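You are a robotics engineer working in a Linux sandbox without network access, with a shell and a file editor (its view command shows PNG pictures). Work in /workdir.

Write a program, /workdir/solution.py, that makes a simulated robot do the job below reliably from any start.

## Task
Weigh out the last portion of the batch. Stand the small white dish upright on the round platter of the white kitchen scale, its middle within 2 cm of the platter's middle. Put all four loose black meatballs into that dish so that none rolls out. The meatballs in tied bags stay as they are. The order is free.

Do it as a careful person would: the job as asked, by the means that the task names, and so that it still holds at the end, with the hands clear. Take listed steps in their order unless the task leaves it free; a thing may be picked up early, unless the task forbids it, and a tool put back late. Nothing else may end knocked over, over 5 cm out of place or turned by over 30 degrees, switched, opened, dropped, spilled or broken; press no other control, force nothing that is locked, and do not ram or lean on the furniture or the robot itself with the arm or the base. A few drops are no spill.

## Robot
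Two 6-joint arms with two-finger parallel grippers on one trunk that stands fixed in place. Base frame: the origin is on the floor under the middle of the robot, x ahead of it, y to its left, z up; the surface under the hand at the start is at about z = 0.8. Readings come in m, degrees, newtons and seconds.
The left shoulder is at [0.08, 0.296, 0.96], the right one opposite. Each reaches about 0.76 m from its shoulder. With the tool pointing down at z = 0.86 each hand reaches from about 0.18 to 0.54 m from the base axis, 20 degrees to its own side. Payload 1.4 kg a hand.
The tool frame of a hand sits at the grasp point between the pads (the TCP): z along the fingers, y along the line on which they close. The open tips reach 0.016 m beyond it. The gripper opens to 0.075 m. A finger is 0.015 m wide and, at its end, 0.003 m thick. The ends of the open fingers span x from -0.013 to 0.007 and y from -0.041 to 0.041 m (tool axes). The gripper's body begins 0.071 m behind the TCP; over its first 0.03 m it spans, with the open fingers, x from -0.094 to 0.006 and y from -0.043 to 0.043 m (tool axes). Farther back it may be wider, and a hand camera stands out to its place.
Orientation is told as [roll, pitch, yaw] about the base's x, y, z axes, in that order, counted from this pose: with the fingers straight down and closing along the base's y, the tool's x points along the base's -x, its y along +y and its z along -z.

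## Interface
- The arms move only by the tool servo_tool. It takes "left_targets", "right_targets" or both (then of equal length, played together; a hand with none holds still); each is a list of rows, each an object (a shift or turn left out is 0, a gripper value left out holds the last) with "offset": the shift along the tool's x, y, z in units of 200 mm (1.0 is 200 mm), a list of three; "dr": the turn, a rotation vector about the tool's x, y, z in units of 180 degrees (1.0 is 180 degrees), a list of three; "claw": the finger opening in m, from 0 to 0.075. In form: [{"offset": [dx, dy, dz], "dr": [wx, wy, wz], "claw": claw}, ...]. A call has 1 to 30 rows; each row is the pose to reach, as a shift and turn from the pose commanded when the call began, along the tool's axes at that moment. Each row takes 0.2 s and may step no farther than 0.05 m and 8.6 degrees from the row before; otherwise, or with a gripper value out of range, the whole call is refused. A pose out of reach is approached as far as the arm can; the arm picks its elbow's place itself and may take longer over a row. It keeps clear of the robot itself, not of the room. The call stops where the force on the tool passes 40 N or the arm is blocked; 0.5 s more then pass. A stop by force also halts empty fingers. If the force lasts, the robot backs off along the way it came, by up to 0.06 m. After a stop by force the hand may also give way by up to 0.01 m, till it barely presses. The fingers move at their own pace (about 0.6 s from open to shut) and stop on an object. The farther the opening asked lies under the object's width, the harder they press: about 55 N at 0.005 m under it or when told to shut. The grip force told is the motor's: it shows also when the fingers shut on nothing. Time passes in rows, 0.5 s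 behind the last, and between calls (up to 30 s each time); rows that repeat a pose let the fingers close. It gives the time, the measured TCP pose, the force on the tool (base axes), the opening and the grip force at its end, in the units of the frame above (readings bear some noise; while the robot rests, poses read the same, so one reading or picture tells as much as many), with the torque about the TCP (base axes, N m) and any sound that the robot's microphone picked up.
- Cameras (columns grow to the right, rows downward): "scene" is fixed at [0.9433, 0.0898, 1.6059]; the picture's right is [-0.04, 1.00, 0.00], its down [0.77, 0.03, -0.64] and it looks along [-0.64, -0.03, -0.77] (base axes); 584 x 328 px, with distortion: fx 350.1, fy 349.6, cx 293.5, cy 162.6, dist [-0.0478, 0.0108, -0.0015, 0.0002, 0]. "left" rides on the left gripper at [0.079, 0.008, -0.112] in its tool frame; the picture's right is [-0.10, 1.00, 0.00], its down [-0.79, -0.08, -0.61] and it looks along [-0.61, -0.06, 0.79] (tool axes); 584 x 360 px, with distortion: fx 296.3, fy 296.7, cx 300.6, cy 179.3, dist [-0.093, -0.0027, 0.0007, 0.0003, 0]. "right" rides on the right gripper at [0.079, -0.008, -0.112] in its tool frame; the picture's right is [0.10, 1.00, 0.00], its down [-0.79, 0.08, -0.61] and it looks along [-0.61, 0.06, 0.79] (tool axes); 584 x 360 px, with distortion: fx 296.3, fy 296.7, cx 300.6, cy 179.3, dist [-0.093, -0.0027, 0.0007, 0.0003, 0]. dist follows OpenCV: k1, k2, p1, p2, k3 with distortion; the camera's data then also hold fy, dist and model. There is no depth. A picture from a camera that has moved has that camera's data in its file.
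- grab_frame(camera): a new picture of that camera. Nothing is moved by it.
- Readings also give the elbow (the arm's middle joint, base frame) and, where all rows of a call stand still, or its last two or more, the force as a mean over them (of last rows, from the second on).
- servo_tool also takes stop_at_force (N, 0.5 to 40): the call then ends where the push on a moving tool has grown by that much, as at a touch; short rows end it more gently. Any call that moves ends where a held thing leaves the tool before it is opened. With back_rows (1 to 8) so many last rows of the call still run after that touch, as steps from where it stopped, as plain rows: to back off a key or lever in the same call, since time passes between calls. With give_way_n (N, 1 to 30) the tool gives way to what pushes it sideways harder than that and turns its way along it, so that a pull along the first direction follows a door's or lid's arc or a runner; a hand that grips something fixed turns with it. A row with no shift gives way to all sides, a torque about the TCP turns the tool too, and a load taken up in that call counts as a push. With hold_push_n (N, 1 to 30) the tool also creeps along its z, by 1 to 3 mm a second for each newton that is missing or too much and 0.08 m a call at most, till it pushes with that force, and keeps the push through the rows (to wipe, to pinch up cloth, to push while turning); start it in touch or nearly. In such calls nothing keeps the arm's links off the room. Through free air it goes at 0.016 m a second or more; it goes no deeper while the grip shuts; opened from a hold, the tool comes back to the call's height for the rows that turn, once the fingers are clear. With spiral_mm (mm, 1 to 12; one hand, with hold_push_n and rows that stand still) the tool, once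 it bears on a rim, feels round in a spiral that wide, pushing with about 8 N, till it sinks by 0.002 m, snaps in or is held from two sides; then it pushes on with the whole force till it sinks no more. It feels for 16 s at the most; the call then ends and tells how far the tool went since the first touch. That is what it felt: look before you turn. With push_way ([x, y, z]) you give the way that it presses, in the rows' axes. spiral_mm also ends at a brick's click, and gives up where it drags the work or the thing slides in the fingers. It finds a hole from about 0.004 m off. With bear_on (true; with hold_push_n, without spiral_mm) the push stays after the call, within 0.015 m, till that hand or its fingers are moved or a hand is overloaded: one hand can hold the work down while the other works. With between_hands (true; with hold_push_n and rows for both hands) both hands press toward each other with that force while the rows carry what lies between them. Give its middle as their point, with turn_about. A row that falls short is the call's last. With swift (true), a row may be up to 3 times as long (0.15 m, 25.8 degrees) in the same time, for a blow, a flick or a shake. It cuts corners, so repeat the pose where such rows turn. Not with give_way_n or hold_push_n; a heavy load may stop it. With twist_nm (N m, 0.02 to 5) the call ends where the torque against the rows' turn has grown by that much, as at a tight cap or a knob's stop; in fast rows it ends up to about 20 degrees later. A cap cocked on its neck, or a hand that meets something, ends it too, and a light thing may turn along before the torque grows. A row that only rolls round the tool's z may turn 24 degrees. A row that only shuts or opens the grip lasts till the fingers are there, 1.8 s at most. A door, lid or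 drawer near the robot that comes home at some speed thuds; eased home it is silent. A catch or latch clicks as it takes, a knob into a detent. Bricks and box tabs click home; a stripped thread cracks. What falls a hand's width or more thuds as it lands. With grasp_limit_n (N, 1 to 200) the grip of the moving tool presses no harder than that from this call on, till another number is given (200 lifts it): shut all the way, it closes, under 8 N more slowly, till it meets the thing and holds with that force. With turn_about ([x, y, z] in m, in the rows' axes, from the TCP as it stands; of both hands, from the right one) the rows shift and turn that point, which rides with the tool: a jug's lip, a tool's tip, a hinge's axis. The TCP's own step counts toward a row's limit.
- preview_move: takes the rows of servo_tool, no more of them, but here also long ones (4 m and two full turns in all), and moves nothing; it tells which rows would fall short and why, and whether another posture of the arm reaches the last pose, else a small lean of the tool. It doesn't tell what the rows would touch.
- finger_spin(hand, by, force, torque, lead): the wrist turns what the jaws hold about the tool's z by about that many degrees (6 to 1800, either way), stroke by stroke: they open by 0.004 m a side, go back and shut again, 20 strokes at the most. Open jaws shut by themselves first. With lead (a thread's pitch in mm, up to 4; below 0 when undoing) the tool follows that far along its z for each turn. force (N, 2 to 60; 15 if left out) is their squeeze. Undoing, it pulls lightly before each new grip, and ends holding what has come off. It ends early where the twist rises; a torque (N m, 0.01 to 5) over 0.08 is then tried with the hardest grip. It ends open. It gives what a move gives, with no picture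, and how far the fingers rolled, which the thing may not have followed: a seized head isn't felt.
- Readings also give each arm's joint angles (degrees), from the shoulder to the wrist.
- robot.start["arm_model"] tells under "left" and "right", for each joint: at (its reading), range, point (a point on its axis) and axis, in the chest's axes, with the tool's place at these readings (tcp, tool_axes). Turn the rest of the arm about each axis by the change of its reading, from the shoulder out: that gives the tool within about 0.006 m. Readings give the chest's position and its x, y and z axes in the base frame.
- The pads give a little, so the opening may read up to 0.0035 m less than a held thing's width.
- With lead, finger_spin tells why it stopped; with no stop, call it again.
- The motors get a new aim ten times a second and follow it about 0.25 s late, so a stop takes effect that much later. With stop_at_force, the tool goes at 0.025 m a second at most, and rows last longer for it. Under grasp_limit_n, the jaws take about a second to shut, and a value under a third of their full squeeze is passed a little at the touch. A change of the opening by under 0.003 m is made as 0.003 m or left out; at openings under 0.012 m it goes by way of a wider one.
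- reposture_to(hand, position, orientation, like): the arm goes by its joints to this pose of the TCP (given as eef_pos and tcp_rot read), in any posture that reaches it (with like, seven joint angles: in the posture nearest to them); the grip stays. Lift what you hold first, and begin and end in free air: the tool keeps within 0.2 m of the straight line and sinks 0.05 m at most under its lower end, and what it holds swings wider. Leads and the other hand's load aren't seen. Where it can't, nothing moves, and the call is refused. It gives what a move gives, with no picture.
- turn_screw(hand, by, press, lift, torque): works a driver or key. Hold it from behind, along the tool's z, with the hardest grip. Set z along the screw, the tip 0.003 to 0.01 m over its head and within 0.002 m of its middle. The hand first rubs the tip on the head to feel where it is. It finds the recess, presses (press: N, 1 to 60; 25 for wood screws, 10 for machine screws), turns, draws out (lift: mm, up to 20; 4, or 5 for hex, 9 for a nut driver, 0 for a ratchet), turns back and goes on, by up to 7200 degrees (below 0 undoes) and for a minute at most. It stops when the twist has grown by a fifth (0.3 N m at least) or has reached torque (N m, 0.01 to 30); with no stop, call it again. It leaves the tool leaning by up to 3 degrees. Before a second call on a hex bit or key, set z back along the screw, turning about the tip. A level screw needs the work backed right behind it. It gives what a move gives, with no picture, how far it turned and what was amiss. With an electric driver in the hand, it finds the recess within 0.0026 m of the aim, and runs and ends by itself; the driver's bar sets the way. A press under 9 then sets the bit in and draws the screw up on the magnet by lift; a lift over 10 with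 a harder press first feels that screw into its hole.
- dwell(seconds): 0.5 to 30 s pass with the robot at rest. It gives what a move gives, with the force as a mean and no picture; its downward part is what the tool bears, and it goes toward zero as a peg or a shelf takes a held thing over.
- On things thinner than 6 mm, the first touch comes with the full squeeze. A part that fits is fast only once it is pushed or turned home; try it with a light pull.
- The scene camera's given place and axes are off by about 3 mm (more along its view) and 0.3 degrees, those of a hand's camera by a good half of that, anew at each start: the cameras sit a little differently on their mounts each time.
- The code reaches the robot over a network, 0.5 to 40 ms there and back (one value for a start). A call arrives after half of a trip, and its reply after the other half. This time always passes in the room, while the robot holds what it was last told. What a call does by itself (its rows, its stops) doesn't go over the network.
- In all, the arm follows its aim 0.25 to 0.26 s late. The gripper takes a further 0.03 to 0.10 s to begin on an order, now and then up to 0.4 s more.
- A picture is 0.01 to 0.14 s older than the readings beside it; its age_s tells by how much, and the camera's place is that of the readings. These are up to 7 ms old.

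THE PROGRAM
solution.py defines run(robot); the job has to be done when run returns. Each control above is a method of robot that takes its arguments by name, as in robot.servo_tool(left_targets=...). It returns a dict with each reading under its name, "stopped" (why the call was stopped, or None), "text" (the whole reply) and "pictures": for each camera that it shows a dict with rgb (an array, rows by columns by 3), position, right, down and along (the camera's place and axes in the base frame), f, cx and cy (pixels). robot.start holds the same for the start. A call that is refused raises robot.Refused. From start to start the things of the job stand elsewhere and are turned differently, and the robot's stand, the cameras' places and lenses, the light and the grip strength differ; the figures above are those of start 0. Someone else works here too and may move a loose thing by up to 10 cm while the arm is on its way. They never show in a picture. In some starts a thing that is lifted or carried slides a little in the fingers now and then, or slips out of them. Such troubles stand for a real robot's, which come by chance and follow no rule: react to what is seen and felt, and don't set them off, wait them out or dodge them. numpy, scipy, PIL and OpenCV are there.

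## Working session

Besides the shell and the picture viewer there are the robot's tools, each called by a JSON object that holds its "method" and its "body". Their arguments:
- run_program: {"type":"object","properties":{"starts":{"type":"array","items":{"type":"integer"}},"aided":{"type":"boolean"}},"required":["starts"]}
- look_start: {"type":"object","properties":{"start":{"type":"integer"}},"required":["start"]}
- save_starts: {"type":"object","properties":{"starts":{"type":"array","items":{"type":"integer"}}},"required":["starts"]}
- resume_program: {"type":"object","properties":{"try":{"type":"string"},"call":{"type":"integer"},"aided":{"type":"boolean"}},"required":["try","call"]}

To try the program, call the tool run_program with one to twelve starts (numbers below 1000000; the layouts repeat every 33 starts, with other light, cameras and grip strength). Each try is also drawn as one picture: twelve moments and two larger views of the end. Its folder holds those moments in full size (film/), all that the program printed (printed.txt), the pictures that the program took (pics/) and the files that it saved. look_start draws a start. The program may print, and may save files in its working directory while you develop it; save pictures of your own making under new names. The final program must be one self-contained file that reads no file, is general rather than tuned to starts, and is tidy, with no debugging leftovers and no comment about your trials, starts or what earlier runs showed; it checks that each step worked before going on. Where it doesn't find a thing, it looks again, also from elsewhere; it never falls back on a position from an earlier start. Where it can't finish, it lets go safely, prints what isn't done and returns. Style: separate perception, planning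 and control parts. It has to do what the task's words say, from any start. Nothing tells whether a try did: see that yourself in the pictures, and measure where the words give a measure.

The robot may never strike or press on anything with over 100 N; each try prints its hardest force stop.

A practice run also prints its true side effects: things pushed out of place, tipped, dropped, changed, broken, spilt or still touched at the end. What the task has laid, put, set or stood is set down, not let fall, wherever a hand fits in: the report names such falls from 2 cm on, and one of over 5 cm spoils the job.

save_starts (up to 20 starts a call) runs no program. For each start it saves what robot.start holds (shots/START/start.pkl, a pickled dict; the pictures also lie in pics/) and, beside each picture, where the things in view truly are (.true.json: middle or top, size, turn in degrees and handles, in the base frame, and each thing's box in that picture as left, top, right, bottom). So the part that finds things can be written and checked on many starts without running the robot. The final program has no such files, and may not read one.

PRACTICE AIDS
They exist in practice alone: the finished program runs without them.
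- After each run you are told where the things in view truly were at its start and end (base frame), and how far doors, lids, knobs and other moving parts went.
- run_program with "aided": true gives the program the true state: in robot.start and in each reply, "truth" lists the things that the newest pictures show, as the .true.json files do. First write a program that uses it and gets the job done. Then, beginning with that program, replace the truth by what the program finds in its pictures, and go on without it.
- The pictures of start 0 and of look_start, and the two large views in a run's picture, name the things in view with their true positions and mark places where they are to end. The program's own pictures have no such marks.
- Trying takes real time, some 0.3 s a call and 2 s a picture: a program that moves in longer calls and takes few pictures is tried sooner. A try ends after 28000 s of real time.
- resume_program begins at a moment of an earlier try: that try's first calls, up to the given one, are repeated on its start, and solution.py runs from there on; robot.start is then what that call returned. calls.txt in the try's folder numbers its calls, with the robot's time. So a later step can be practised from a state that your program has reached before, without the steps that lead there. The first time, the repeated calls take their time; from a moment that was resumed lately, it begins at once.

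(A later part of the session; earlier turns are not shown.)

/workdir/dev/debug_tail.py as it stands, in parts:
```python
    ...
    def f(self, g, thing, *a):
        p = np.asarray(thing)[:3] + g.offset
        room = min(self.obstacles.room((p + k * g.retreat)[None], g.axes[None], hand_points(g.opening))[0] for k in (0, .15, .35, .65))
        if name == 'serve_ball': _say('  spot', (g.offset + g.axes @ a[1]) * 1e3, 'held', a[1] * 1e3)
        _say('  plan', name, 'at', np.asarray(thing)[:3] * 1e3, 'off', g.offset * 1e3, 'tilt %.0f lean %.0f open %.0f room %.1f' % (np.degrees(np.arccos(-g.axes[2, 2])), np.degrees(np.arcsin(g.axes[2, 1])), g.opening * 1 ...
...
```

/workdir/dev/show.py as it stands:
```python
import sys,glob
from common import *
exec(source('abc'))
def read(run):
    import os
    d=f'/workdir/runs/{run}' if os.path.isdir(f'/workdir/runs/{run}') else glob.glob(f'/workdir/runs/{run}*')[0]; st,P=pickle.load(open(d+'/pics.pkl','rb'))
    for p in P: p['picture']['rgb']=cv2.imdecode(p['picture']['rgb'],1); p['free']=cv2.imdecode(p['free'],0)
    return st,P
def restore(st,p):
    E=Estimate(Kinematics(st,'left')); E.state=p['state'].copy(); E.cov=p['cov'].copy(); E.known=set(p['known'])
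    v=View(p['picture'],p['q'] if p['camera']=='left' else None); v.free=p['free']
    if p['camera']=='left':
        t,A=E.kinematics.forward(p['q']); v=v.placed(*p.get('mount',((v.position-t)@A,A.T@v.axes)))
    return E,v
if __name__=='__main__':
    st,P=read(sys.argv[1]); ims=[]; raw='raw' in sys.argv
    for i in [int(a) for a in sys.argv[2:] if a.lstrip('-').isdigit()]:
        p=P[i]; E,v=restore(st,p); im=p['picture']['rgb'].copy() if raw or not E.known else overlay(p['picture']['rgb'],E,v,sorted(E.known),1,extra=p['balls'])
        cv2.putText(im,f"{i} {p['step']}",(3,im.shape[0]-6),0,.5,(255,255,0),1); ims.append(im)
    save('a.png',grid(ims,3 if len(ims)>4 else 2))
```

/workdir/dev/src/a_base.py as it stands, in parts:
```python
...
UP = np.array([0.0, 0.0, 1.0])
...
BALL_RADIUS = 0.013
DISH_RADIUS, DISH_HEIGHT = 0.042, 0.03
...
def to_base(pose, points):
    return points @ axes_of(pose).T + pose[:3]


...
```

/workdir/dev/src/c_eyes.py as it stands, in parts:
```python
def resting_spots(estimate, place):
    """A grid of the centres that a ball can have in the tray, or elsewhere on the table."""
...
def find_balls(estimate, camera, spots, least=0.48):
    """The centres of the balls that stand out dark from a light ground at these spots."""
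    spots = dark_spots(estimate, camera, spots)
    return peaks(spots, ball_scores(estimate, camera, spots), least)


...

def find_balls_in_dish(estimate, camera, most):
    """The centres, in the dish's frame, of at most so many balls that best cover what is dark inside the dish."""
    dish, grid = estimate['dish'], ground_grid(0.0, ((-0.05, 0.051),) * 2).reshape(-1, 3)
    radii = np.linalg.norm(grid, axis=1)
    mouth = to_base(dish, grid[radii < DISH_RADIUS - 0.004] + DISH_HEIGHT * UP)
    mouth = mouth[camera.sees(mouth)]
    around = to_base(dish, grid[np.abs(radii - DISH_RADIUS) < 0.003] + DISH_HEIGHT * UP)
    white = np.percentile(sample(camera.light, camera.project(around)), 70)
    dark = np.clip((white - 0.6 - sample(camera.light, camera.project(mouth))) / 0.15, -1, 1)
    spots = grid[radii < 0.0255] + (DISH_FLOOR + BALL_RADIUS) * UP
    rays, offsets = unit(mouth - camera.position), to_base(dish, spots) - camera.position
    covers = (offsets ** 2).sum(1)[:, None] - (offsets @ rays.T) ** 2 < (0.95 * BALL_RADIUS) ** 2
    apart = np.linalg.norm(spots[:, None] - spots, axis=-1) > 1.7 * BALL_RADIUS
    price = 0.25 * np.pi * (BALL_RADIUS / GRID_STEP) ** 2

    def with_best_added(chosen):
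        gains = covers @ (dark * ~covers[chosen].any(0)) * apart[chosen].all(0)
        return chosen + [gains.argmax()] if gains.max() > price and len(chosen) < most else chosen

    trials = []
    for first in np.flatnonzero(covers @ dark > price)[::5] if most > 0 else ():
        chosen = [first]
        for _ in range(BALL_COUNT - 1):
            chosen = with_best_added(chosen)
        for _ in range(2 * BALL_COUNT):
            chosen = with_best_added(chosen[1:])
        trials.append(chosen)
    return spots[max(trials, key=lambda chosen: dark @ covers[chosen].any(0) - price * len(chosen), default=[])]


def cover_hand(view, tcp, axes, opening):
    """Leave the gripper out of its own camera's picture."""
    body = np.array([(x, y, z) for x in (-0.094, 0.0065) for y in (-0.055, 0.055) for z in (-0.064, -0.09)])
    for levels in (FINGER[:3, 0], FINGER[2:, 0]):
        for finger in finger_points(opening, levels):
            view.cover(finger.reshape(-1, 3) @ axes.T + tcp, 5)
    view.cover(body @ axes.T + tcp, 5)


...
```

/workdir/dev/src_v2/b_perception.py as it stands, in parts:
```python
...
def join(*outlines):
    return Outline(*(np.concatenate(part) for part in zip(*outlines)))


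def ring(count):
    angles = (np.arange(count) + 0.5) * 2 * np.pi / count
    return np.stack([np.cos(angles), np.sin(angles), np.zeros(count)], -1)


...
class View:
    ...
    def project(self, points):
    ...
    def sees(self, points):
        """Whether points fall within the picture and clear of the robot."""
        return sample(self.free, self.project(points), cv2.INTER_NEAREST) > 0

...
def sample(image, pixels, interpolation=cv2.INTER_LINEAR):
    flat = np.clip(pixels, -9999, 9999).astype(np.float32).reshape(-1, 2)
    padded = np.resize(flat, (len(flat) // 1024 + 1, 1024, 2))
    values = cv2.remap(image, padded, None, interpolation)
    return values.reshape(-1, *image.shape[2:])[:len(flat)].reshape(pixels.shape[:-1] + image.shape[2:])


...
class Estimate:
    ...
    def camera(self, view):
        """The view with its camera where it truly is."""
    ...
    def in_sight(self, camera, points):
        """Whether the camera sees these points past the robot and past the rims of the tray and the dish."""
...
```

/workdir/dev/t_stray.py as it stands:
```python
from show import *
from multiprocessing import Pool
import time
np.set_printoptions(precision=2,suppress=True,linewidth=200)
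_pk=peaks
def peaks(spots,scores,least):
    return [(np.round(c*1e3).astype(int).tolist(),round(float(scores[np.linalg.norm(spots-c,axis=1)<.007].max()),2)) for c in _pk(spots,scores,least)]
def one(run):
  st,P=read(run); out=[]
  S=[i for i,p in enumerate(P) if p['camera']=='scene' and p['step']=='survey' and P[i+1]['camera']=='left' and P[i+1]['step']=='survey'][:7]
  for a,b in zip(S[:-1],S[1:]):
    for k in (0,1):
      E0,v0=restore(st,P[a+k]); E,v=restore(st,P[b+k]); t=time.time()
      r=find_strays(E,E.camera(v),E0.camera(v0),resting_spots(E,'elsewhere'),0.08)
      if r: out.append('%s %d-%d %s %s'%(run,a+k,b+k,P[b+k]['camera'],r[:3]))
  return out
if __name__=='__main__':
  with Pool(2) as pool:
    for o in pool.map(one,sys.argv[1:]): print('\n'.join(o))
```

```bash
cd /workdir/dev && sed -i 's/^def one(run):/import show; show.peaks=peaks\ndef one(run):/' t_stray.py && OMP_NUM_THREADS=1 python3 t_stray.py 045_start16 045_start18 090_start2{6,7,8,9} 090_start3{0,1} 057_start2{3,6,7,8} 070_start25 070_start7 > o.txt; grep scene o.txt | cut -c1-150; echo; grep left o.txt | awk -F'), |)]' '{split($1,a,", "); if (a[4]>0.15) print}' | cut -c1-150
```

```text
045_start16 0-6 scene [([506, -76, 851], 0.34), ([503, -99, 851], 0.24)]
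045_start16 18-22 scene [([511, 56, 813], 0.31), ([540, 62, 813], 0.09), ([532, 42, 813], 0.08)]
045_start18 0-6 scene [([552, -72, 851], 0.27), ([550, -111, 851], 0.19), ([530, -124, 851], 0.16)]
045_start18 18-22 scene [([400, 175, 813], 0.68)]
090_start26 2-8 scene [([503, -36, 851], 0.29), ([487, -66, 851], 0.18)]
090_start27 0-6 scene [([506, -91, 851], 0.29), ([506, -68, 851], 0.12)]
090_start28 0-6 scene [([504, -42, 851], 0.26), ([478, 6, 851], 0.21), ([499, -11, 851], 0.17)]
090_start28 15-21 scene [([477, -70, 851], 0.09)]
090_start28 27-33 scene [([430, -28, 851], 0.11)]
090_start29 0-6 scene [([500, -76, 851], 0.32), ([484, -114, 851], 0.17), ([498, -97, 851], 0.17)]
090_start30 4-10 scene [([508, -44, 851], 0.3), ([502, -12, 851], 0.16)]
090_start30 19-25 scene [([192, -26, 813], 0.28)]
090_start31 0-4 scene [([444, 284, 813], 0.21)]
090_start31 4-10 scene [([506, -76, 851], 0.3), ([498, -56, 851], 0.11)]
057_start23 0-4 scene [([329, 33, 813], 0.28), ([375, 81, 813], 0.15), ([348, 32, 813], 0.2)]
057_start23 4-10 scene [([506, -92, 851], 0.3), ([498, -110, 851], 0.13)]
057_start23 28-34 scene [([430, -90, 851], 0.1)]
057_start26 0-2 scene [([304, 238, 813], 0.09)]
057_start26 2-8 scene [([498, -50, 851], 0.32), ([486, -66, 851], 0.25), ([506, -30, 851], 0.2)]
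057_start27 0-6 scene [([508, -89, 851], 0.3)]
057_start28 0-5 scene [([289, 120, 813], 0.23), ([351, 147, 813], 0.16), ([368, 112, 813], 0.09)]
057_start28 5-11 scene [([506, -40, 851], 0.32), ([500, -10, 851], 0.17), ([478, 6, 851], 0.15)]
057_start28 17-23 scene [([474, -70, 851], 0.11)]
070_start25 0-6 scene [([600, -80, 851], 0.32), ([551, -121, 851], 0.28), ([588, -106, 851], 0.23)]
070_start7 0-6 scene [([506, -79, 851], 0.39), ([502, -102, 851], 0.22), ([490, -118, 851], 0.14)]

045_start16 1-7 left [([474, 120, 813], 0.24)]
045_start16 13-19 left [([480, -116, 851], 0.23)]
045_start16 19-23 left [([522, 44, 813], 0.3), ([512, 74, 813], 0.16)]
045_start16 23-29 left [([554, 64, 813], 0.16), ([534, 76, 813], 0.11)]
045_start16 29-35 left [([562, -130, 813], 0.23), ([897, 124, 813], 0.14), ([726, 38, 813], 0.11)]
045_start18 1-7 left [([506, -46, 851], 0.32)]
045_start18 19-23 left [([399, 172, 813], 0.65), ([610, -125, 813], 0.39), ([500, -154, 845], 0.1)]
090_start26 3-9 left [([512, 133, 813], 1.41), ([666, 108, 813], 0.48), ([522, -1, 851], 0.37)]
090_start26 9-15 left [([569, 368, 813], 0.17), ([619, 366, 813], 0.14)]
090_start26 15-21 left [([435, -56, 851], 0.38)]
090_start27 1-7 left [([440, -49, 851], 0.46), ([536, 78, 813], 0.13), ([554, 66, 813], 0.1)]
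090_start27 22-28 left [([652, 410, 813], 0.2)]
090_start28 1-7 left [([573, 118, 813], 0.16), ([540, 126, 813], 0.13), ([426, -24, 851], 0.11)]
090_start28 28-34 left [([532, 131, 813], 0.82), ([548, 122, 813], 0.66), ([489, -134, 813], 0.55)]
090_start30 1-3 left [([774, -72, 813], 0.9), ([786, -86, 813], 0.65), ([802, -144, 813], 0.16)]
090_start30 3-5 left [([526, 9, 845], 0.92), ([945, 78, 813], 0.57), ([670, 117, 813], 0.33)]
090_start30 5-11 left [([949, 85, 813], 0.62), ([913, 46, 813], 0.37), ([902, 26, 813], 0.3)]
090_start30 11-20 left [([528, 132, 813], 0.23), ([544, 118, 813], 0.1)]
090_start30 20-26 left [([586, 116, 813], 0.22), ([542, 127, 813], 0.2), ([565, 118, 813], 0.2)]
090_start30 26-32 left [([576, 364, 813], 0.21)]
090_start31 11-16 left [([526, 84, 813], 0.36), ([881, 29, 813], 0.36), ([710, 40, 813], 0.26)]
090_start31 16-25 left [([785, -106, 813], 0.83), ([486, 6, 813], 0.82), ([482, -204, 813], 0.68)]
090_start31 25-31 left [([978, 16, 813], 0.22), ([948, 26, 813], 0.2), ([470, -120, 851], 0.16)]
090_start31 31-37 left [([486, -202, 813], 0.58), ([966, 20, 813], 0.26), ([666, 50, 813], 0.25)]
057_start23 5-11 left [([438, -53, 851], 0.38), ([936, 38, 813], 0.33), ([654, 420, 813], 0.22)]
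057_start23 11-17 left [([658, 422, 813], 0.35), ([942, 38, 813], 0.19), ([618, 417, 813], 0.15)]
057_start23 17-23 left [([963, 23, 813], 0.17)]
057_start23 29-35 left [([484, -200, 813], 0.16), ([522, 86, 813], 0.08)]
057_start26 3-9 left [([512, 131, 813], 1.4), ([664, 108, 813], 0.49), ([741, 106, 813], 0.34)]
057_start26 15-21 left [([550, -85, 813], 0.22)]
057_start27 1-7 left [([440, -49, 851], 0.36), ([560, 64, 813], 0.13)]
057_start27 13-19 left [([534, 80, 813], 0.32), ([555, 66, 813], 0.1), ([752, -240, 813], 0.09)]
057_start27 19-25 left [([938, -16, 813], 0.42), ([958, -20, 813], 0.35), ([564, -130, 813], 0.35)]
057_start28 6-12 left [([448, 2, 851], 0.33), ([570, 118, 813], 0.27), ([592, 116, 813], 0.23)]
057_start28 18-24 left [([448, -68, 851], 0.36), ([560, -82, 813], 0.16)]
070_start25 1-7 left [([521, -64, 851], 0.22)]
070_start25 7-13 left [([586, -102, 851], 0.51), ([747, 54, 813], 0.2), ([708, 56, 813], 0.18)]
070_start25 26-34 left [([668, -124, 813], 0.28)]
070_start7 1-7 left [([552, 66, 813], 0.16)]
070_start7 7-13 left [([490, -112, 851], 0.28), ([556, -130, 813], 0.12)]
070_start7 19-25 left [([485, -193, 813], 0.72), ([504, -197, 813], 0.36), ([747, 54, 813], 0.19)]
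```

```bash
cd /workdir/dev && cat > t_stray2.py <<'E'
from show import *
from multiprocessing import Pool
import time, show
np.set_printoptions(precision=2,suppress=True,linewidth=200)
_pk=peaks
def peaks(spots,scores,least):
    return [(np.round(c*1e3).astype(int).tolist(),round(float(scores[np.linalg.norm(spots-c,axis=1)<.007].max()),2)) for c in _pk(spots,scores,least)]
show.peaks=peaks
def one(run):
  st,P=read(run); out=[]
  S=[i for i,p in enumerate(P) if p['camera']=='scene' and p['step']=='survey' and P[i+1]['camera']=='left' and P[i+1]['step']=='survey'][:7]
  for a in S:
      E0,v0=restore(st,P[a]); E,v=restore(st,P[a+1]); t=time.time()
      sp=resting_spots(E,'elsewhere'); sc=E.camera(v0)
      sp=sp[sc.sees(sp)&~E.in_sight(sc,sp-.5*BALL_RADIUS*UP)]
      r=find_balls(E,E.camera(v),sp,.4)
      if r: out.append('%s %d %d %s'%(run,a,len(sp),r[:3]))
  return out
if __name__=='__main__':
  with Pool(2) as pool:
    for o in pool.map(one,sys.argv[1:]):
      if o: print('\n'.join(o))
E
OMP_NUM_THREADS=1 python3 t_stray2.py 045_start16 045_start18 090_start2{6,7,8,9} 090_start3{0,1} 057_start2{3,6,7,8} 070_start25 070_start7 | cut -c1-150
```

```text
045_start16 0 6247 [([791, 311, 813], 0.46), ([503, 100, 813], 0.42)]
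045_start16 6 6173 [([500, 106, 813], 0.42)]
045_start16 12 6177 [([500, 108, 813], 0.46)]
045_start16 18 6182 [([484, -114, 851], 0.49), ([500, 108, 813], 0.48)]
045_start16 22 6181 [([790, 311, 813], 0.44), ([507, 94, 813], 0.4)]
045_start16 28 6175 [([491, -111, 851], 0.45), ([506, 95, 813], 0.44)]
045_start18 0 4714 [([558, 92, 813], 0.5), ([563, 279, 813], 0.47), ([547, 129, 813], 0.43)]
045_start18 6 4606 [([559, 92, 813], 0.41)]
045_start18 12 4605 [([557, 92, 813], 0.52), ([563, 279, 813], 0.49)]
045_start18 18 4616 [([548, -105, 851], 0.56), ([560, 89, 813], 0.47)]
045_start18 22 4612 [([545, -109, 851], 0.51), ([555, 94, 813], 0.47)]
045_start18 28 4603 [([545, -109, 851], 0.46), ([557, 94, 813], 0.44), ([483, -63, 851], 0.43)]
045_start18 32 4602 [([563, 279, 813], 0.5), ([556, 93, 813], 0.5)]
090_start26 8 4010 [([511, 136, 813], 0.42)]
090_start27 0 3302 [([511, 93, 813], 0.45)]
090_start27 6 3352 [([515, 89, 813], 0.57), ([514, 266, 813], 0.45), ([505, 105, 813], 0.42)]
090_start27 15 3345 [([682, -207, 813], 0.48), ([506, 102, 813], 0.47), ([516, 272, 813], 0.41)]
090_start27 21 3333 [([514, 90, 813], 0.56), ([682, -205, 813], 0.55), ([515, 270, 813], 0.48)]
090_start27 27 3350 [([682, -207, 813], 0.51), ([509, 97, 813], 0.47)]
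090_start27 33 3326 [([682, -207, 813], 0.61), ([506, 103, 813], 0.48)]
090_start28 0 4829 [([875, 1, 813], 0.46), ([900, -34, 813], 0.43)]
090_start28 6 5053 [([508, 313, 813], 0.43), ([516, 133, 813], 0.41)]
090_start28 15 5011 [([513, 323, 813], 0.44), ([875, 1, 813], 0.43)]
090_start28 21 5072 [([876, 2, 813], 0.45)]
090_start28 27 5088 [([877, 1, 813], 0.46)]
090_start28 33 5067 [([668, 103, 813], 0.42), ([510, 317, 813], 0.41), ([516, 135, 813], 0.4)]
090_start29 0 5898 [([790, 306, 813], 0.42), ([494, 114, 813], 0.4)]
090_start29 6 5735 [([888, 72, 813], 0.54), ([496, 107, 813], 0.43), ([856, 25, 813], 0.41)]
090_start29 12 5778 [([889, 72, 813], 0.57), ([494, 110, 813], 0.54), ([437, -49, 851], 0.43)]
090_start29 18 5777 [([888, 70, 813], 0.56), ([494, 108, 813], 0.44)]
090_start29 24 5780 [([497, 98, 813], 0.46), ([766, -102, 813], 0.41)]
090_start29 30 5772 [([498, 96, 813], 0.43)]
090_start30 0 3252 [([510, 140, 813], 0.5), ([857, 3, 813], 0.45), ([502, 163, 813], 0.41)]
090_start30 4 3861 [([771, 115, 813], 0.54), ([751, 115, 813], 0.47)]
090_start30 10 3826 [([513, 140, 813], 0.45), ([856, 6, 813], 0.45), ([504, 158, 813], 0.42)]
090_start30 19 3832 [([513, 138, 813], 0.53), ([858, 4, 813], 0.49)]
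090_start30 25 3867 [([520, 133, 813], 0.53), ([510, 308, 813], 0.41)]
090_start30 31 3877 [([512, 140, 813], 0.55), ([859, 3, 813], 0.49), ([838, 38, 813], 0.42)]
090_start31 0 3382 [([507, 94, 813], 0.53), ([602, 422, 813], 0.46), ([808, -57, 813], 0.45)]
090_start31 4 3355 [([600, 426, 813], 0.45), ([503, 101, 813], 0.41), ([807, -55, 813], 0.41)]
090_start31 10 3408 [([502, 101, 813], 0.5)]
090_start31 15 3412 [([513, 87, 813], 0.4)]
090_start31 24 3411 [([509, 92, 813], 0.55), ([500, 110, 813], 0.42)]
090_start31 30 3424 [([504, 100, 813], 0.48)]
090_start31 36 3414 [([507, 95, 813], 0.48)]
057_start23 0 7079 [([797, 317, 813], 0.49), ([516, 278, 813], 0.45), ([502, 121, 813], 0.42)]
057_start23 4 7016 [([517, 279, 813], 0.49), ([793, 314, 813], 0.47), ([502, 111, 813], 0.43)]
057_start23 10 6883 [([511, 270, 813], 0.44), ([502, 113, 813], 0.42)]
057_start23 16 6885 [([795, 313, 813], 0.49), ([502, 113, 813], 0.43), ([514, 274, 813], 0.43)]
057_start23 22 6877 [([502, 110, 813], 0.45)]
057_start23 34 6851 [([797, 309, 813], 0.49), ([502, 111, 813], 0.47), ([518, 278, 813], 0.45)]
057_start26 8 4010 [([510, 137, 813], 0.44), ([505, 317, 813], 0.42)]
057_start27 0 3292 [([512, 92, 813], 0.5)]
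057_start27 6 3367 [([515, 89, 813], 0.56), ([514, 269, 813], 0.51), ([682, -204, 813], 0.42)]
057_start27 12 3349 [([508, 95, 813], 0.54), ([682, -205, 813], 0.54)]
057_start27 18 3322 [([515, 89, 813], 0.55), ([505, 105, 813], 0.41), ([515, 271, 813], 0.41)]
057_start27 24 3375 [([682, -207, 813], 0.58), ([488, -114, 851], 0.45), ([504, 109, 813], 0.42)]
057_start27 30 3359 [([682, -206, 813], 0.58), ([509, 95, 813], 0.48), ([515, 270, 813], 0.41)]
057_start28 0 4824 [([903, -38, 813], 0.47), ([876, 0, 813], 0.45)]
057_start28 5 4779 [([876, 0, 813], 0.48), ([846, 42, 813], 0.48)]
057_start28 11 5003 [([515, 133, 813], 0.41)]
057_start28 17 5026 [([876, 1, 813], 0.5), ([512, 138, 813], 0.44)]
057_start28 23 5077 [([877, 0, 813], 0.47)]
057_start28 29 5082 [([876, 2, 813], 0.43)]
057_start28 35 5101 [([877, 1, 813], 0.48), ([504, -34, 851], 0.4)]
070_start25 0 6454 [([889, 315, 813], 0.49), ([613, 279, 813], 0.48), ([600, 107, 813], 0.46)]
070_start25 6 6322 [([600, 105, 813], 0.47), ([527, -55, 851], 0.41)]
070_start25 12 6286 [([587, -101, 851], 0.83), ([890, 313, 813], 0.51), ([582, 176, 813], 0.47)]
070_start25 18 6306 [([891, 313, 813], 0.52), ([590, -101, 851], 0.42)]
070_start25 25 6321 [([587, -103, 851], 0.61)]
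070_start25 33 6330 [([560, -116, 851], 0.47), ([599, 105, 813], 0.44), ([583, -109, 851], 0.41)]
070_start7 0 6995 [([793, 313, 813], 0.51), ([501, 103, 813], 0.43)]
070_start7 6 6847 [([502, 100, 813], 0.48), ([507, 269, 813], 0.41)]
070_start7 12 6833 [([491, -111, 851], 0.66), ([500, 108, 813], 0.42)]
070_start7 18 6839 [([493, -111, 851], 0.51)]
070_start7 24 6853 [([502, 101, 813], 0.45)]
070_start7 30 6861 [([795, 312, 813], 0.5)]
```

```bash
cd /workdir/dev && sed -i 's/      sp=sp\[sc.sees.*/      pass/; s/sp,.4)/sp,.62)/' t_stray2.py && OMP_NUM_THREADS=1 python3 t_stray2.py 045_start16 045_start18 090_start2{6,7,8,9} 090_start3{0,1} 057_start2{3,6,7,8} 070_start25 070_start7 | cut -c1-150
```

```text
045_start16 0 161287 [([353, -159, 813], 0.71), ([345, -120, 845], 0.7), ([346, -77, 845], 0.69)]
045_start16 6 161294 [([345, -8, 845], 0.82), ([898, 75, 813], 0.63)]
045_start16 12 161293 [([345, -8, 845], 0.83), ([897, 76, 813], 0.62)]
045_start16 18 161293 [([897, 74, 813], 0.63)]
045_start16 22 161294 [([354, -159, 813], 0.71), ([344, -119, 845], 0.69), ([344, -76, 845], 0.68)]
045_start16 28 161288 [([343, -122, 845], 0.75), ([356, -158, 813], 0.7), ([344, -78, 845], 0.65)]
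045_start18 0 161294 [([390, -74, 845], 0.74), ([389, -117, 845], 0.74), ([402, -156, 813], 0.73)]
045_start18 6 161291 [([959, -50, 813], 0.75), ([391, -6, 845], 0.73), ([391, -73, 845], 0.72)]
045_start18 12 161292 [([389, -7, 845], 0.72), ([401, -157, 813], 0.72), ([389, -119, 845], 0.71)]
045_start18 18 161297 [([403, -154, 813], 0.69), ([388, -120, 845], 0.68), ([389, -76, 845], 0.68)]
045_start18 22 161290 [([398, 174, 813], 0.97), ([390, -72, 845], 0.72), ([942, 75, 813], 0.63)]
045_start18 28 161299 [([398, 174, 813], 0.97), ([391, -73, 845], 0.75), ([964, -50, 813], 0.67)]
045_start18 32 161295 [([398, 174, 813], 0.97), ([402, -155, 813], 0.72), ([389, -117, 845], 0.72)]
090_start26 0 162305 [([342, -71, 845], 0.73), ([349, -106, 813], 0.67), ([342, -27, 845], 0.67)]
090_start26 8 161290 [([340, -74, 845], 0.71), ([341, 35, 845], 0.69), ([340, -30, 845], 0.63)]
090_start26 14 161292 [([340, -71, 845], 0.73), ([340, -28, 845], 0.68), ([341, 38, 845], 0.68)]
090_start26 20 161295 [([344, 39, 845], 0.65), ([915, -1, 813], 0.64)]
090_start26 26 161290 [([340, -71, 845], 0.72), ([348, -106, 813], 0.69), ([340, 37, 845], 0.68)]
090_start26 32 161290 [([340, -71, 845], 0.72), ([348, -106, 813], 0.68), ([340, -28, 845], 0.68)]
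090_start27 0 161296 [([348, -120, 845], 0.72), ([355, -158, 813], 0.71), ([348, -77, 845], 0.68)]
090_start27 6 161290 [([347, -13, 845], 0.77), ([346, -122, 845], 0.74), ([359, -158, 813], 0.67)]
090_start27 15 161289 [([348, -120, 845], 0.71), ([349, -9, 845], 0.71), ([348, -76, 845], 0.7)]
090_start27 21 161296 [([348, -122, 845], 0.74), ([846, -382, 813], 0.67), ([346, -44, 845], 0.66)]
090_start27 27 161295 [([348, -119, 845], 0.72), ([356, -158, 813], 0.71), ([348, -76, 845], 0.7)]
090_start27 33 161290 [([902, 73, 813], 0.64), ([950, 22, 813], 0.62)]
090_start28 0 161294 [([344, 14, 845], 0.73), ([342, -73, 845], 0.72), ([344, 38, 845], 0.71)]
090_start28 6 161289 [([954, 90, 813], 0.77), ([343, 35, 845], 0.76), ([342, -75, 845], 0.71)]
090_start28 15 161292 [([344, 38, 845], 0.74), ([343, -71, 845], 0.72), ([344, 13, 845], 0.69)]
090_start28 21 161293 [([347, 40, 845], 0.71), ([904, 180, 813], 0.68), ([896, 126, 813], 0.66)]
090_start28 27 161289 [([347, 40, 845], 0.77), ([728, -289, 813], 0.71), ([947, 79, 813], 0.67)]
090_start28 33 161292 [([917, 0, 813], 0.72), ([343, -75, 845], 0.69), ([907, 183, 813], 0.63)]
090_start29 0 161289 [([338, -72, 845], 0.72), ([337, -115, 845], 0.71), ([344, -155, 813], 0.69)]
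090_start29 6 161290 [([690, -220, 813], 0.63), ([671, -206, 813], 0.63)]
090_start29 12 161287 [([336, -4, 845], 0.71), ([937, 21, 813], 0.69)]
090_start29 24 161293 [([335, -117, 845], 0.74), ([342, -155, 813], 0.72), ([336, -73, 845], 0.7)]
090_start29 30 161282 [([335, -120, 845], 0.73), ([336, -76, 845], 0.65), ([338, -26, 845], 0.64)]
090_start30 0 162310 [([346, -73, 845], 0.75), ([346, -30, 845], 0.71), ([347, 12, 845], 0.7)]
090_start30 2 162305 [([812, -147, 813], 0.65)]
090_start30 4 161290 [([813, -77, 813], 0.62)]
090_start30 10 161285 [([348, 40, 845], 0.74), ([348, -5, 845], 0.71), ([905, 180, 813], 0.68)]
090_start30 19 161291 [([346, 38, 845], 0.75), ([345, -72, 845], 0.73), ([919, -6, 813], 0.71)]
090_start30 25 161296 [([914, 182, 813], 0.71), ([345, -75, 845], 0.69), ([345, 35, 845], 0.68)]
090_start30 31 161295 [([346, -72, 845], 0.73), ([346, -28, 845], 0.7), ([357, -108, 813], 0.68)]
090_start31 0 161292 [([344, -119, 845], 0.72), ([344, -76, 845], 0.71), ([352, -157, 813], 0.7)]
090_start31 4 161298 [([352, -159, 813], 0.71), ([343, -119, 845], 0.7), ([343, -76, 845], 0.68)]
090_start31 15 161299 [([365, -143, 845], 0.69), ([378, -185, 813], 0.69), ([366, -96, 845], 0.67)]
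090_start31 24 161295 [([356, -159, 813], 0.71), ([343, -117, 845], 0.69), ([344, -75, 845], 0.69)]
090_start31 36 161285 [([355, -159, 813], 0.71), ([344, -119, 845], 0.71), ([344, -77, 845], 0.68)]
057_start23 0 161284 [([354, -155, 813], 0.7), ([346, -117, 845], 0.69), ([346, -74, 845], 0.68)]
057_start23 4 161294 [([354, -157, 813], 0.7), ([344, -73, 845], 0.7), ([343, -116, 845], 0.69)]
057_start23 10 161287 [([344, -11, 845], 0.76), ([343, -120, 845], 0.74), ([356, -156, 813], 0.68)]
057_start23 16 161287 [([344, -8, 845], 0.73), ([354, -157, 813], 0.71), ([345, -75, 845], 0.69)]
057_start23 28 161283 [([344, -6, 845], 0.73)]
057_start23 34 161287 [([354, -158, 813], 0.71), ([344, -117, 845], 0.69), ([344, -75, 845], 0.69)]
057_start26 0 162305 [([342, -71, 845], 0.73), ([342, -27, 845], 0.67), ([348, -106, 813], 0.67)]
057_start26 8 161297 [([339, -73, 845], 0.71), ([341, 37, 845], 0.65), ([338, 10, 845], 0.65)]
057_start26 14 161291 [([340, -70, 845], 0.72), ([340, -27, 845], 0.7), ([341, 40, 845], 0.69)]
057_start26 20 161288 [([343, 40, 845], 0.67)]
057_start26 26 161291 [([344, 40, 845], 0.75), ([919, -1, 813], 0.64)]
057_start26 32 161290 [([340, -70, 845], 0.71), ([341, -27, 845], 0.69), ([348, -106, 813], 0.67)]
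057_start27 0 161297 [([348, -120, 845], 0.72), ([355, -159, 813], 0.71), ([348, -76, 845], 0.68)]
057_start27 6 161289 [([349, -12, 845], 0.79), ([347, -122, 845], 0.74), ([358, -158, 813], 0.66)]
057_start27 12 161292 [([349, -10, 845], 0.71), ([356, -159, 813], 0.7), ([348, -120, 845], 0.69)]
057_start27 18 161286 [([346, -122, 845], 0.73), ([963, 35, 813], 0.69), ([359, -158, 813], 0.66)]
057_start27 24 161291 [([944, 26, 813], 0.7), ([897, 73, 813], 0.63), ([354, -8, 845], 0.62)]
057_start27 30 161297 [([357, -159, 813], 0.71), ([347, -119, 845], 0.7), ([347, -77, 845], 0.69)]
057_start28 0 161295 [([344, 14, 845], 0.74), ([344, 38, 845], 0.72), ([343, -73, 845], 0.72)]
057_start28 5 161291 [([344, 40, 845], 0.73), ([342, -71, 845], 0.71), ([344, 15, 845], 0.7)]
057_start28 11 161290 [([343, 35, 845], 0.77), ([341, -75, 845], 0.7), ([913, -1, 813], 0.7)]
057_start28 17 161294 [([344, 38, 845], 0.78), ([343, -70, 845], 0.71), ([344, 12, 845], 0.69)]
057_start28 23 161291 [([346, 39, 845], 0.76), ([917, -1, 813], 0.63), ([895, 127, 813], 0.62)]
057_start28 29 161293 [([344, -70, 845], 0.73), ([916, -3, 813], 0.69), ([344, -26, 845], 0.69)]
057_start28 35 161295 [([350, 40, 845], 0.64), ([895, 127, 813], 0.63), ([919, -1, 813], 0.62)]
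070_start25 0 161297 [([611, 91, 813], 0.71), ([456, -157, 813], 0.7), ([438, -119, 845], 0.64)]
070_start25 6 161285 [([454, -159, 813], 0.72), ([439, -74, 845], 0.71), ([438, -7, 845], 0.7)]
070_start25 12 161288 [([587, -101, 851], 0.83), ([456, -158, 813], 0.75), ([438, -120, 845], 0.71)]
070_start25 18 161294 [([456, -159, 813], 0.74), ([437, -120, 845], 0.71), ([438, -77, 845], 0.7)]
070_start25 25 161290 [([437, -122, 845], 0.7), ([437, -78, 845], 0.66)]
070_start25 33 161289 [([440, -76, 845], 0.76), ([454, -159, 813], 0.72), ([439, -117, 845], 0.71)]
070_start7 0 161295 [([345, -119, 845], 0.71), ([352, -159, 813], 0.71), ([345, -77, 845], 0.71)]
070_start7 6 161293 [([345, -13, 845], 0.77), ([343, -122, 845], 0.74), ([354, -158, 813], 0.66)]
070_start7 12 161291 [([491, -111, 851], 0.66)]
070_start7 24 161296 [([344, -122, 845], 0.73), ([344, -78, 845], 0.66), ([342, -11, 845], 0.65)]
070_start7 30 161297 [([345, -120, 845], 0.73), ([352, -159, 813], 0.71), ([346, -77, 845], 0.7)]
```

```bash
cd /workdir/dev && cat > t_count.py <<'E'
from show import *
from multiprocessing import Pool
import collections
def one(run):
  st,P=read(run); out=[]
  for a,p in enumerate(P):
    if p['camera']=='scene' and p['step']=='survey' and 'dish' in p['known'] and p['truth'].get('dip dish'):
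      c=np.array(p['truth']['dip dish'][0]['centre']); B=np.array([b['centre'] for b in p['truth']['black meatball']])
      B=B[np.linalg.norm((B-c)[:,:2],axis=1)<.04]
      if c[2]<.83 or a+1>=len(P): continue
      r=[]
      for k in (0,1):
        E,v=restore(st,P[a+k]); cam=E.camera(v)
        F=to_base(E['dish'],find_balls_in_dish(E,cam,4)); 
        e=[np.linalg.norm((F-b)[:,:2],axis=1).min() for b in B] if len(F) else []
        r+=[len(F),round(1e3*max(e,default=0)), round(float(cam.sees(to_base(E['dish'],DISH_RADIUS*ring(20)+DISH_HEIGHT*UP)).mean()),1)]
      out.append((run,a,len(B),*r))
  return out
if __name__=='__main__':
  with Pool(2) as pool: R=sum(pool.map(one,sys.argv[1:]),[])
  print(sorted(collections.Counter((r[2],r[3]) for r in R).items()))
  print(sorted(collections.Counter((r[2],r[6]) for r in R if r[8]>.95).items()))
  print(np.percentile([r[4] for r in R if r[2]],[50,90,100]),np.percentile([r[7] for r in R if r[2] and r[8]>.95],[50,90,100]))
  print([r for r in R if r[2]!=r[3]])
E
OMP_NUM_THREADS=1 python3 t_count.py 052_start{16,23,24} 090_start2{6,7,8,9} 090_start3{0,1} 057_start2{3,6,7,8,9} 057_start3{0,1,2} 070_start{25,7,32} 045_start{15,17,19,20,21,22}
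```

```text
[((0, 0), 28), ((1, 1), 26), ((2, 2), 26), ((2, 3), 1), ((3, 3), 18), ((3, 4), 9), ((4, 4), 26)]
[((0, 0), 26), ((1, 1), 3), ((2, 2), 20), ((3, 1), 1), ((3, 2), 2), ((3, 3), 15), ((3, 4), 1), ((4, 2), 2), ((4, 3), 2), ((4, 4), 9)]
[ 6.   9.5 16. ] [ 6.  18.6 32. ]
[('090_start26', 26, 3, 4, 8, 1.0, 0, 0, 0.6), ('090_start28', 27, 3, 4, 8, 1.0, 3, 5, 1.0), ('090_start29', 18, 2, 3, 8, 1.0, 2, 13, 1.0), ('090_start29', 24, 3, 4, 12, 1.0, 0, 0, 0.2), ('057_start23', 28, 3, 4, 9, 1.0, 3, 6, 1.0), ('057_start28', 29, 3, 4, 8, 1.0, 1, 29, 0.6), ('070_start25', 25, 3, 4, 8, 1.0, 3, 6, 1.0), ('070_start32', 24, 3, 4, 7, 1.0, 3, 10, 1.0), ('045_start17', 28, 3, 4, 8, 1.0, 2, 27, 1.0), ('045_start20', 24, 3, 4, 7, 1.0, 1, 25, 1.0)]
```

```bash
cd /workdir/dev && cat > t_count2.py <<'E'
from show import *
import show, collections, inspect
from multiprocessing import Pool
src=open('src/c_eyes.py').read(); src=src[src.index('def find_balls_in_dish'):src.index('def cover_hand')]
V={}
for price in (.25,.33,.4,.48):
  for dk in (.6,.7,.8):
    g=dict(show.__dict__); exec(src.replace('price = 0.25','price = %g'%price).replace('white - 0.6','white - %g'%dk),g); V[price,dk]=g['find_balls_in_dish']
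def one(run):
  st,P=read(run); out=[]
  for a,p in enumerate(P):
    if p['camera']=='scene' and p['step']=='survey' and 'dish' in p['known'] and p['truth'].get('dip dish'):
      c=np.array(p['truth']['dip dish'][0]['centre']); B=np.array([b['centre'] for b in p['truth']['black meatball']])
      B=B[np.linalg.norm((B-c)[:,:2],axis=1)<.04]
      if c[2]<.83 or a+1>=len(P) or len(B)<2: continue
      E,v=restore(st,p); cam=E.camera(v)
      out.append((len(B),{k:len(f(E,cam,4)) for k,f in V.items()}))
  return out
if __name__=='__main__':
  with Pool(2) as pool: R=sum(pool.map(one,sys.argv[1:]),[])
  for k in V: print(k,'over',sum(r[1][k]>r[0] for r in R),'under',sum(r[1][k]<r[0] for r in R),len(R))
E
time OMP_NUM_THREADS=1 python3 t_count2.py 052_start{16,23,24} 090_start2{6,7,8,9} 090_start3{0,1} 057_start2{3,6,7,8,9} 057_start3{0,1,2} 070_start{25,7,32} 045_start{15,17,19,20,21,22}
```

```text
(0.25, 0.6) over 10 under 0 80
(0.25, 0.7) over 0 under 0 80
(0.25, 0.8) over 0 under 12 80
(0.33, 0.6) over 6 under 0 80
(0.33, 0.7) over 0 under 0 80
(0.33, 0.8) over 0 under 29 80
(0.4, 0.6) over 3 under 0 80
(0.4, 0.7) over 0 under 0 80
(0.4, 0.8) over 0 under 40 80
(0.48, 0.6) over 2 under 0 80
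(0.48, 0.7) over 0 under 3 80
(0.48, 0.8) over 0 under 59 80
real	0m42.566s
user	1m14.370s
sys	0m3.281s
```

```bash
cd /workdir/dev && python3 - <<'E'
s=open('t_count2.py').read()
a=s.index("for price in"); b=s.index("def one")
s=s[:a]+'''for price in (.25,.33,.4):
  for dk in (.58,.64,.7,.76):
    g=dict(show.__dict__); exec(src.replace('price = 0.25','price = %g'%price).replace('white - 0.6','white - %g*max(white-np.percentile(sample(camera.light, camera.project(mouth)),8),.8)'%dk),g); V[price,dk]=g['find_balls_in_dish']
g=dict(show.__dict__); exec(src.replace('    dark = np.clip','    return white-np.percentile(sample(camera.light, camera.project(mouth)),8)\\n    dark = np.clip'),g); lev=g['find_balls_in_dish']
'''+s[b:]
s=s.replace("for k,f in V.items()}))","for k,f in V.items()},lev(E,cam,4)))")+"  print(np.percentile([r[2] for r in R],[0,10,50,90,100]))\n"
open('t_count3.py','w').write(s)
E
time OMP_NUM_THREADS=1 python3 t_count3.py 052_start{16,23,24} 090_start2{6,7,8,9} 090_start3{0,1} 057_start2{3,6,7,8,9} 057_start3{0,1,2} 070_start{25,7,32} 045_start{15,17,19,20,21,22}
```

```text
(0.25, 0.58) over 2 under 0 80
(0.25, 0.64) over 1 under 4 80
(0.25, 0.7) over 0 under 20 80
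(0.25, 0.76) over 0 under 42 80
(0.33, 0.58) over 1 under 1 80
(0.33, 0.64) over 0 under 9 80
(0.33, 0.7) over 0 under 31 80
(0.33, 0.76) over 0 under 55 80
(0.4, 0.58) over 1 under 2 80
(0.4, 0.64) over 0 under 13 80
(0.4, 0.7) over 0 under 37 80
(0.4, 0.76) over 0 under 62 80
[0.93887758 1.01973467 1.14801788 1.30000839 1.39675999]
real	0m33.060s
user	0m58.043s
sys	0m3.274s
```

```bash
cd /workdir/dev && grep -B16 -A14 "does not get into" ../runs/090_start30/dbg.txt | cut -c1-210; grep -h LANDED ../runs/090_*/dbg.txt ../runs/057_*/dbg.txt | awk '{gsub(/[\[\]]/," "); print $3,$4,$5}' | python3 -c "
import sys,numpy as np
A=np.array([[float(x) for x in l.split()] for l in sys.stdin]); n=np.linalg.norm(A,axis=1); print(len(A),np.percentile(n,[50,75,90,95,99]).round(1)); print(A[n>4].tolist())"
```

```text
 305.7   claw 0.024 -> 0.0234 grip 0.9
 306.7   settled 0.0234 grip 1.8
 307.8   settled 0.0234 grip 1.4
 308.8   settled 0.0234 grip 1.3
 309.8   settled 0.0234 grip 1.5
 309.8   PINCHED True 0.0234 dq [ 0.1  0.   0.5 -0.7 -0.1  0. ]
 312.2   move left [533.7 277.  876.8] miss [-1.1  1.2  1.4] F [1.5, -0.4, -1.1] open 0.0234 sq 1.4 sag [ 0.6  1.2 -0.7  0.4  0.8  0.5]
 312.2 == serve_ball call 244
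 312.2   spot [-12.3 -15.7  40.2] held [-2.7  0.   7.1]
 312.2   plan serve_ball at [468.1 -37.7 838.9] off [-15.2 -16.9  47.2] tilt 12 lean -12 open 32 room 5.7 q [36. 52. 52. 66. 88. 91.]
 318.7   move left [445.3 -38.9 953. ] miss [-2.9  3.8 10.4] F [0.6, -0.9, -2.7] open 0.0234 sq 1.0 sag [ 0.3  3.3 -3.8  1.7  0.4  0.6]
 318.7 LOOK #35 left arm [-0.1  0.3 -2.1] 0.6deg d[-0.0, 1.3, 0.0] d1.00 s0.66 
 321.1   move left [451.5 -43.4 915.5] miss [0.4 0.7 6.8] F [-0.2, 0.4, 1.4] open 0.0234 sq 1.2 sag [ 0.3  3.9 -4.6  2.8  0.3  0.6]
 321.1 LOOK #36 left arm [-0.4  0.2  0.5] 0.2deg d[0.0, 0.5, 0.0] d0.88 s0.66 
 323.0   move left [454.  -46.3 902.3] miss [ 1.5 -1.7  7.7] F [-0.6, 0.4, 3.0] open 0.0234 sq 1.6 sag [ 0.2  3.7 -3.   1.9  0.3  0.5]
 323.0   LANDED [ 0.5 -1.  16.7] ang 4.2 F [-0.6, 0.4, 3.0]
 323.0 SETBACK the meatball does not get into the dish < move_ball serve_ball
 323.0 == recover call 249
 324.5   move left [452.4 -42.2 919.2] miss [-1.7  4.2  7. ] F [1.1, -1.4, -0.5] open 0.0234 sq 1.7 sag [ 0.3  2.3 -2.7  1.3  0.1  0.4]
 324.5 == put_back call 250
 324.5   plan take_ball at [540.9 277.1 816.4] off [-3.4  0.1  8.6] tilt 9 lean 0 open 44 room 8.3 q [ 2. 57. 54. 62. 89.  4.]
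 329.9   move left [526.9 280.  895. ] miss [1.1 2.9 9. ] F [-2.5, -0.3, 0.1] open 0.0234 sq 1.2 sag [ 0.5  1.6 -0.8  0.6  0.6  0.4]
 332.0   move left [531.9 277.2 852. ] miss [0.7 0.4 3.3] F [-1.6, 1.5, 1.2] open 0.0234 sq 1.4 sag [ 0.5  2.1 -1.7  1.4  0.8  0.8]
 333.4   move left [533.7 276.3 834.2] miss [ 0.3 -0.4 -0.4] F [-2.9, 0.6, 1.5] open 0.0234 sq 1.4 sag [ 0.4  1.5 -1.   0.8  0.7  0.6]
 334.5   move left [536.4 277.  826.9] miss [1.6 0.4 1.1] F [-0.4, 0.0, 3.0] open 0.0234 sq 1.3 sag [ 0.4  1.4 -0.5  0.7  0.6  0.6]
 334.5   LANDED [1.5 0.4 1.1] ang 2.5 F [-0.4, 0.0, 3.0]
 335.5   claw 0.044 -> 0.0445 grip 0.0
 338.0   move left [535.8 280.6 903.2] miss [-1.   3.5  2.3] F [-1.5, -0.6, -2.2] open 0.0445 sq 0.0 sag [ 0.6  1.5 -2.2  1.3  0.7  0.6]
 338.0 == survey call 256
 340.8   move left [ 342.9  157.9 1028.1] miss [-1.8  4.6  6.7] F [3.5, -0.4, 2.7] open 0.0445 sq 0.0 sag [ 0.7  2.3 -1.2  0.8  0.3  0.9]
 341.8   claw 0.075 -> 0.0751 grip 0.0
151 [1.6 2.4 2.9 4.1 6. ]
[[0.6, -0.7, 4.1], [-1.1, 1.9, -6.0], [-1.6, 0.8, -4.2], [0.5, -1.0, 16.7], [-3.2, 0.5, -4.7], [1.7, -0.4, 4.7], [0.7, 0.4, 5.1], [2.5, -1.7, 3.7], [-0.0, 0.8, -4.0]]
```

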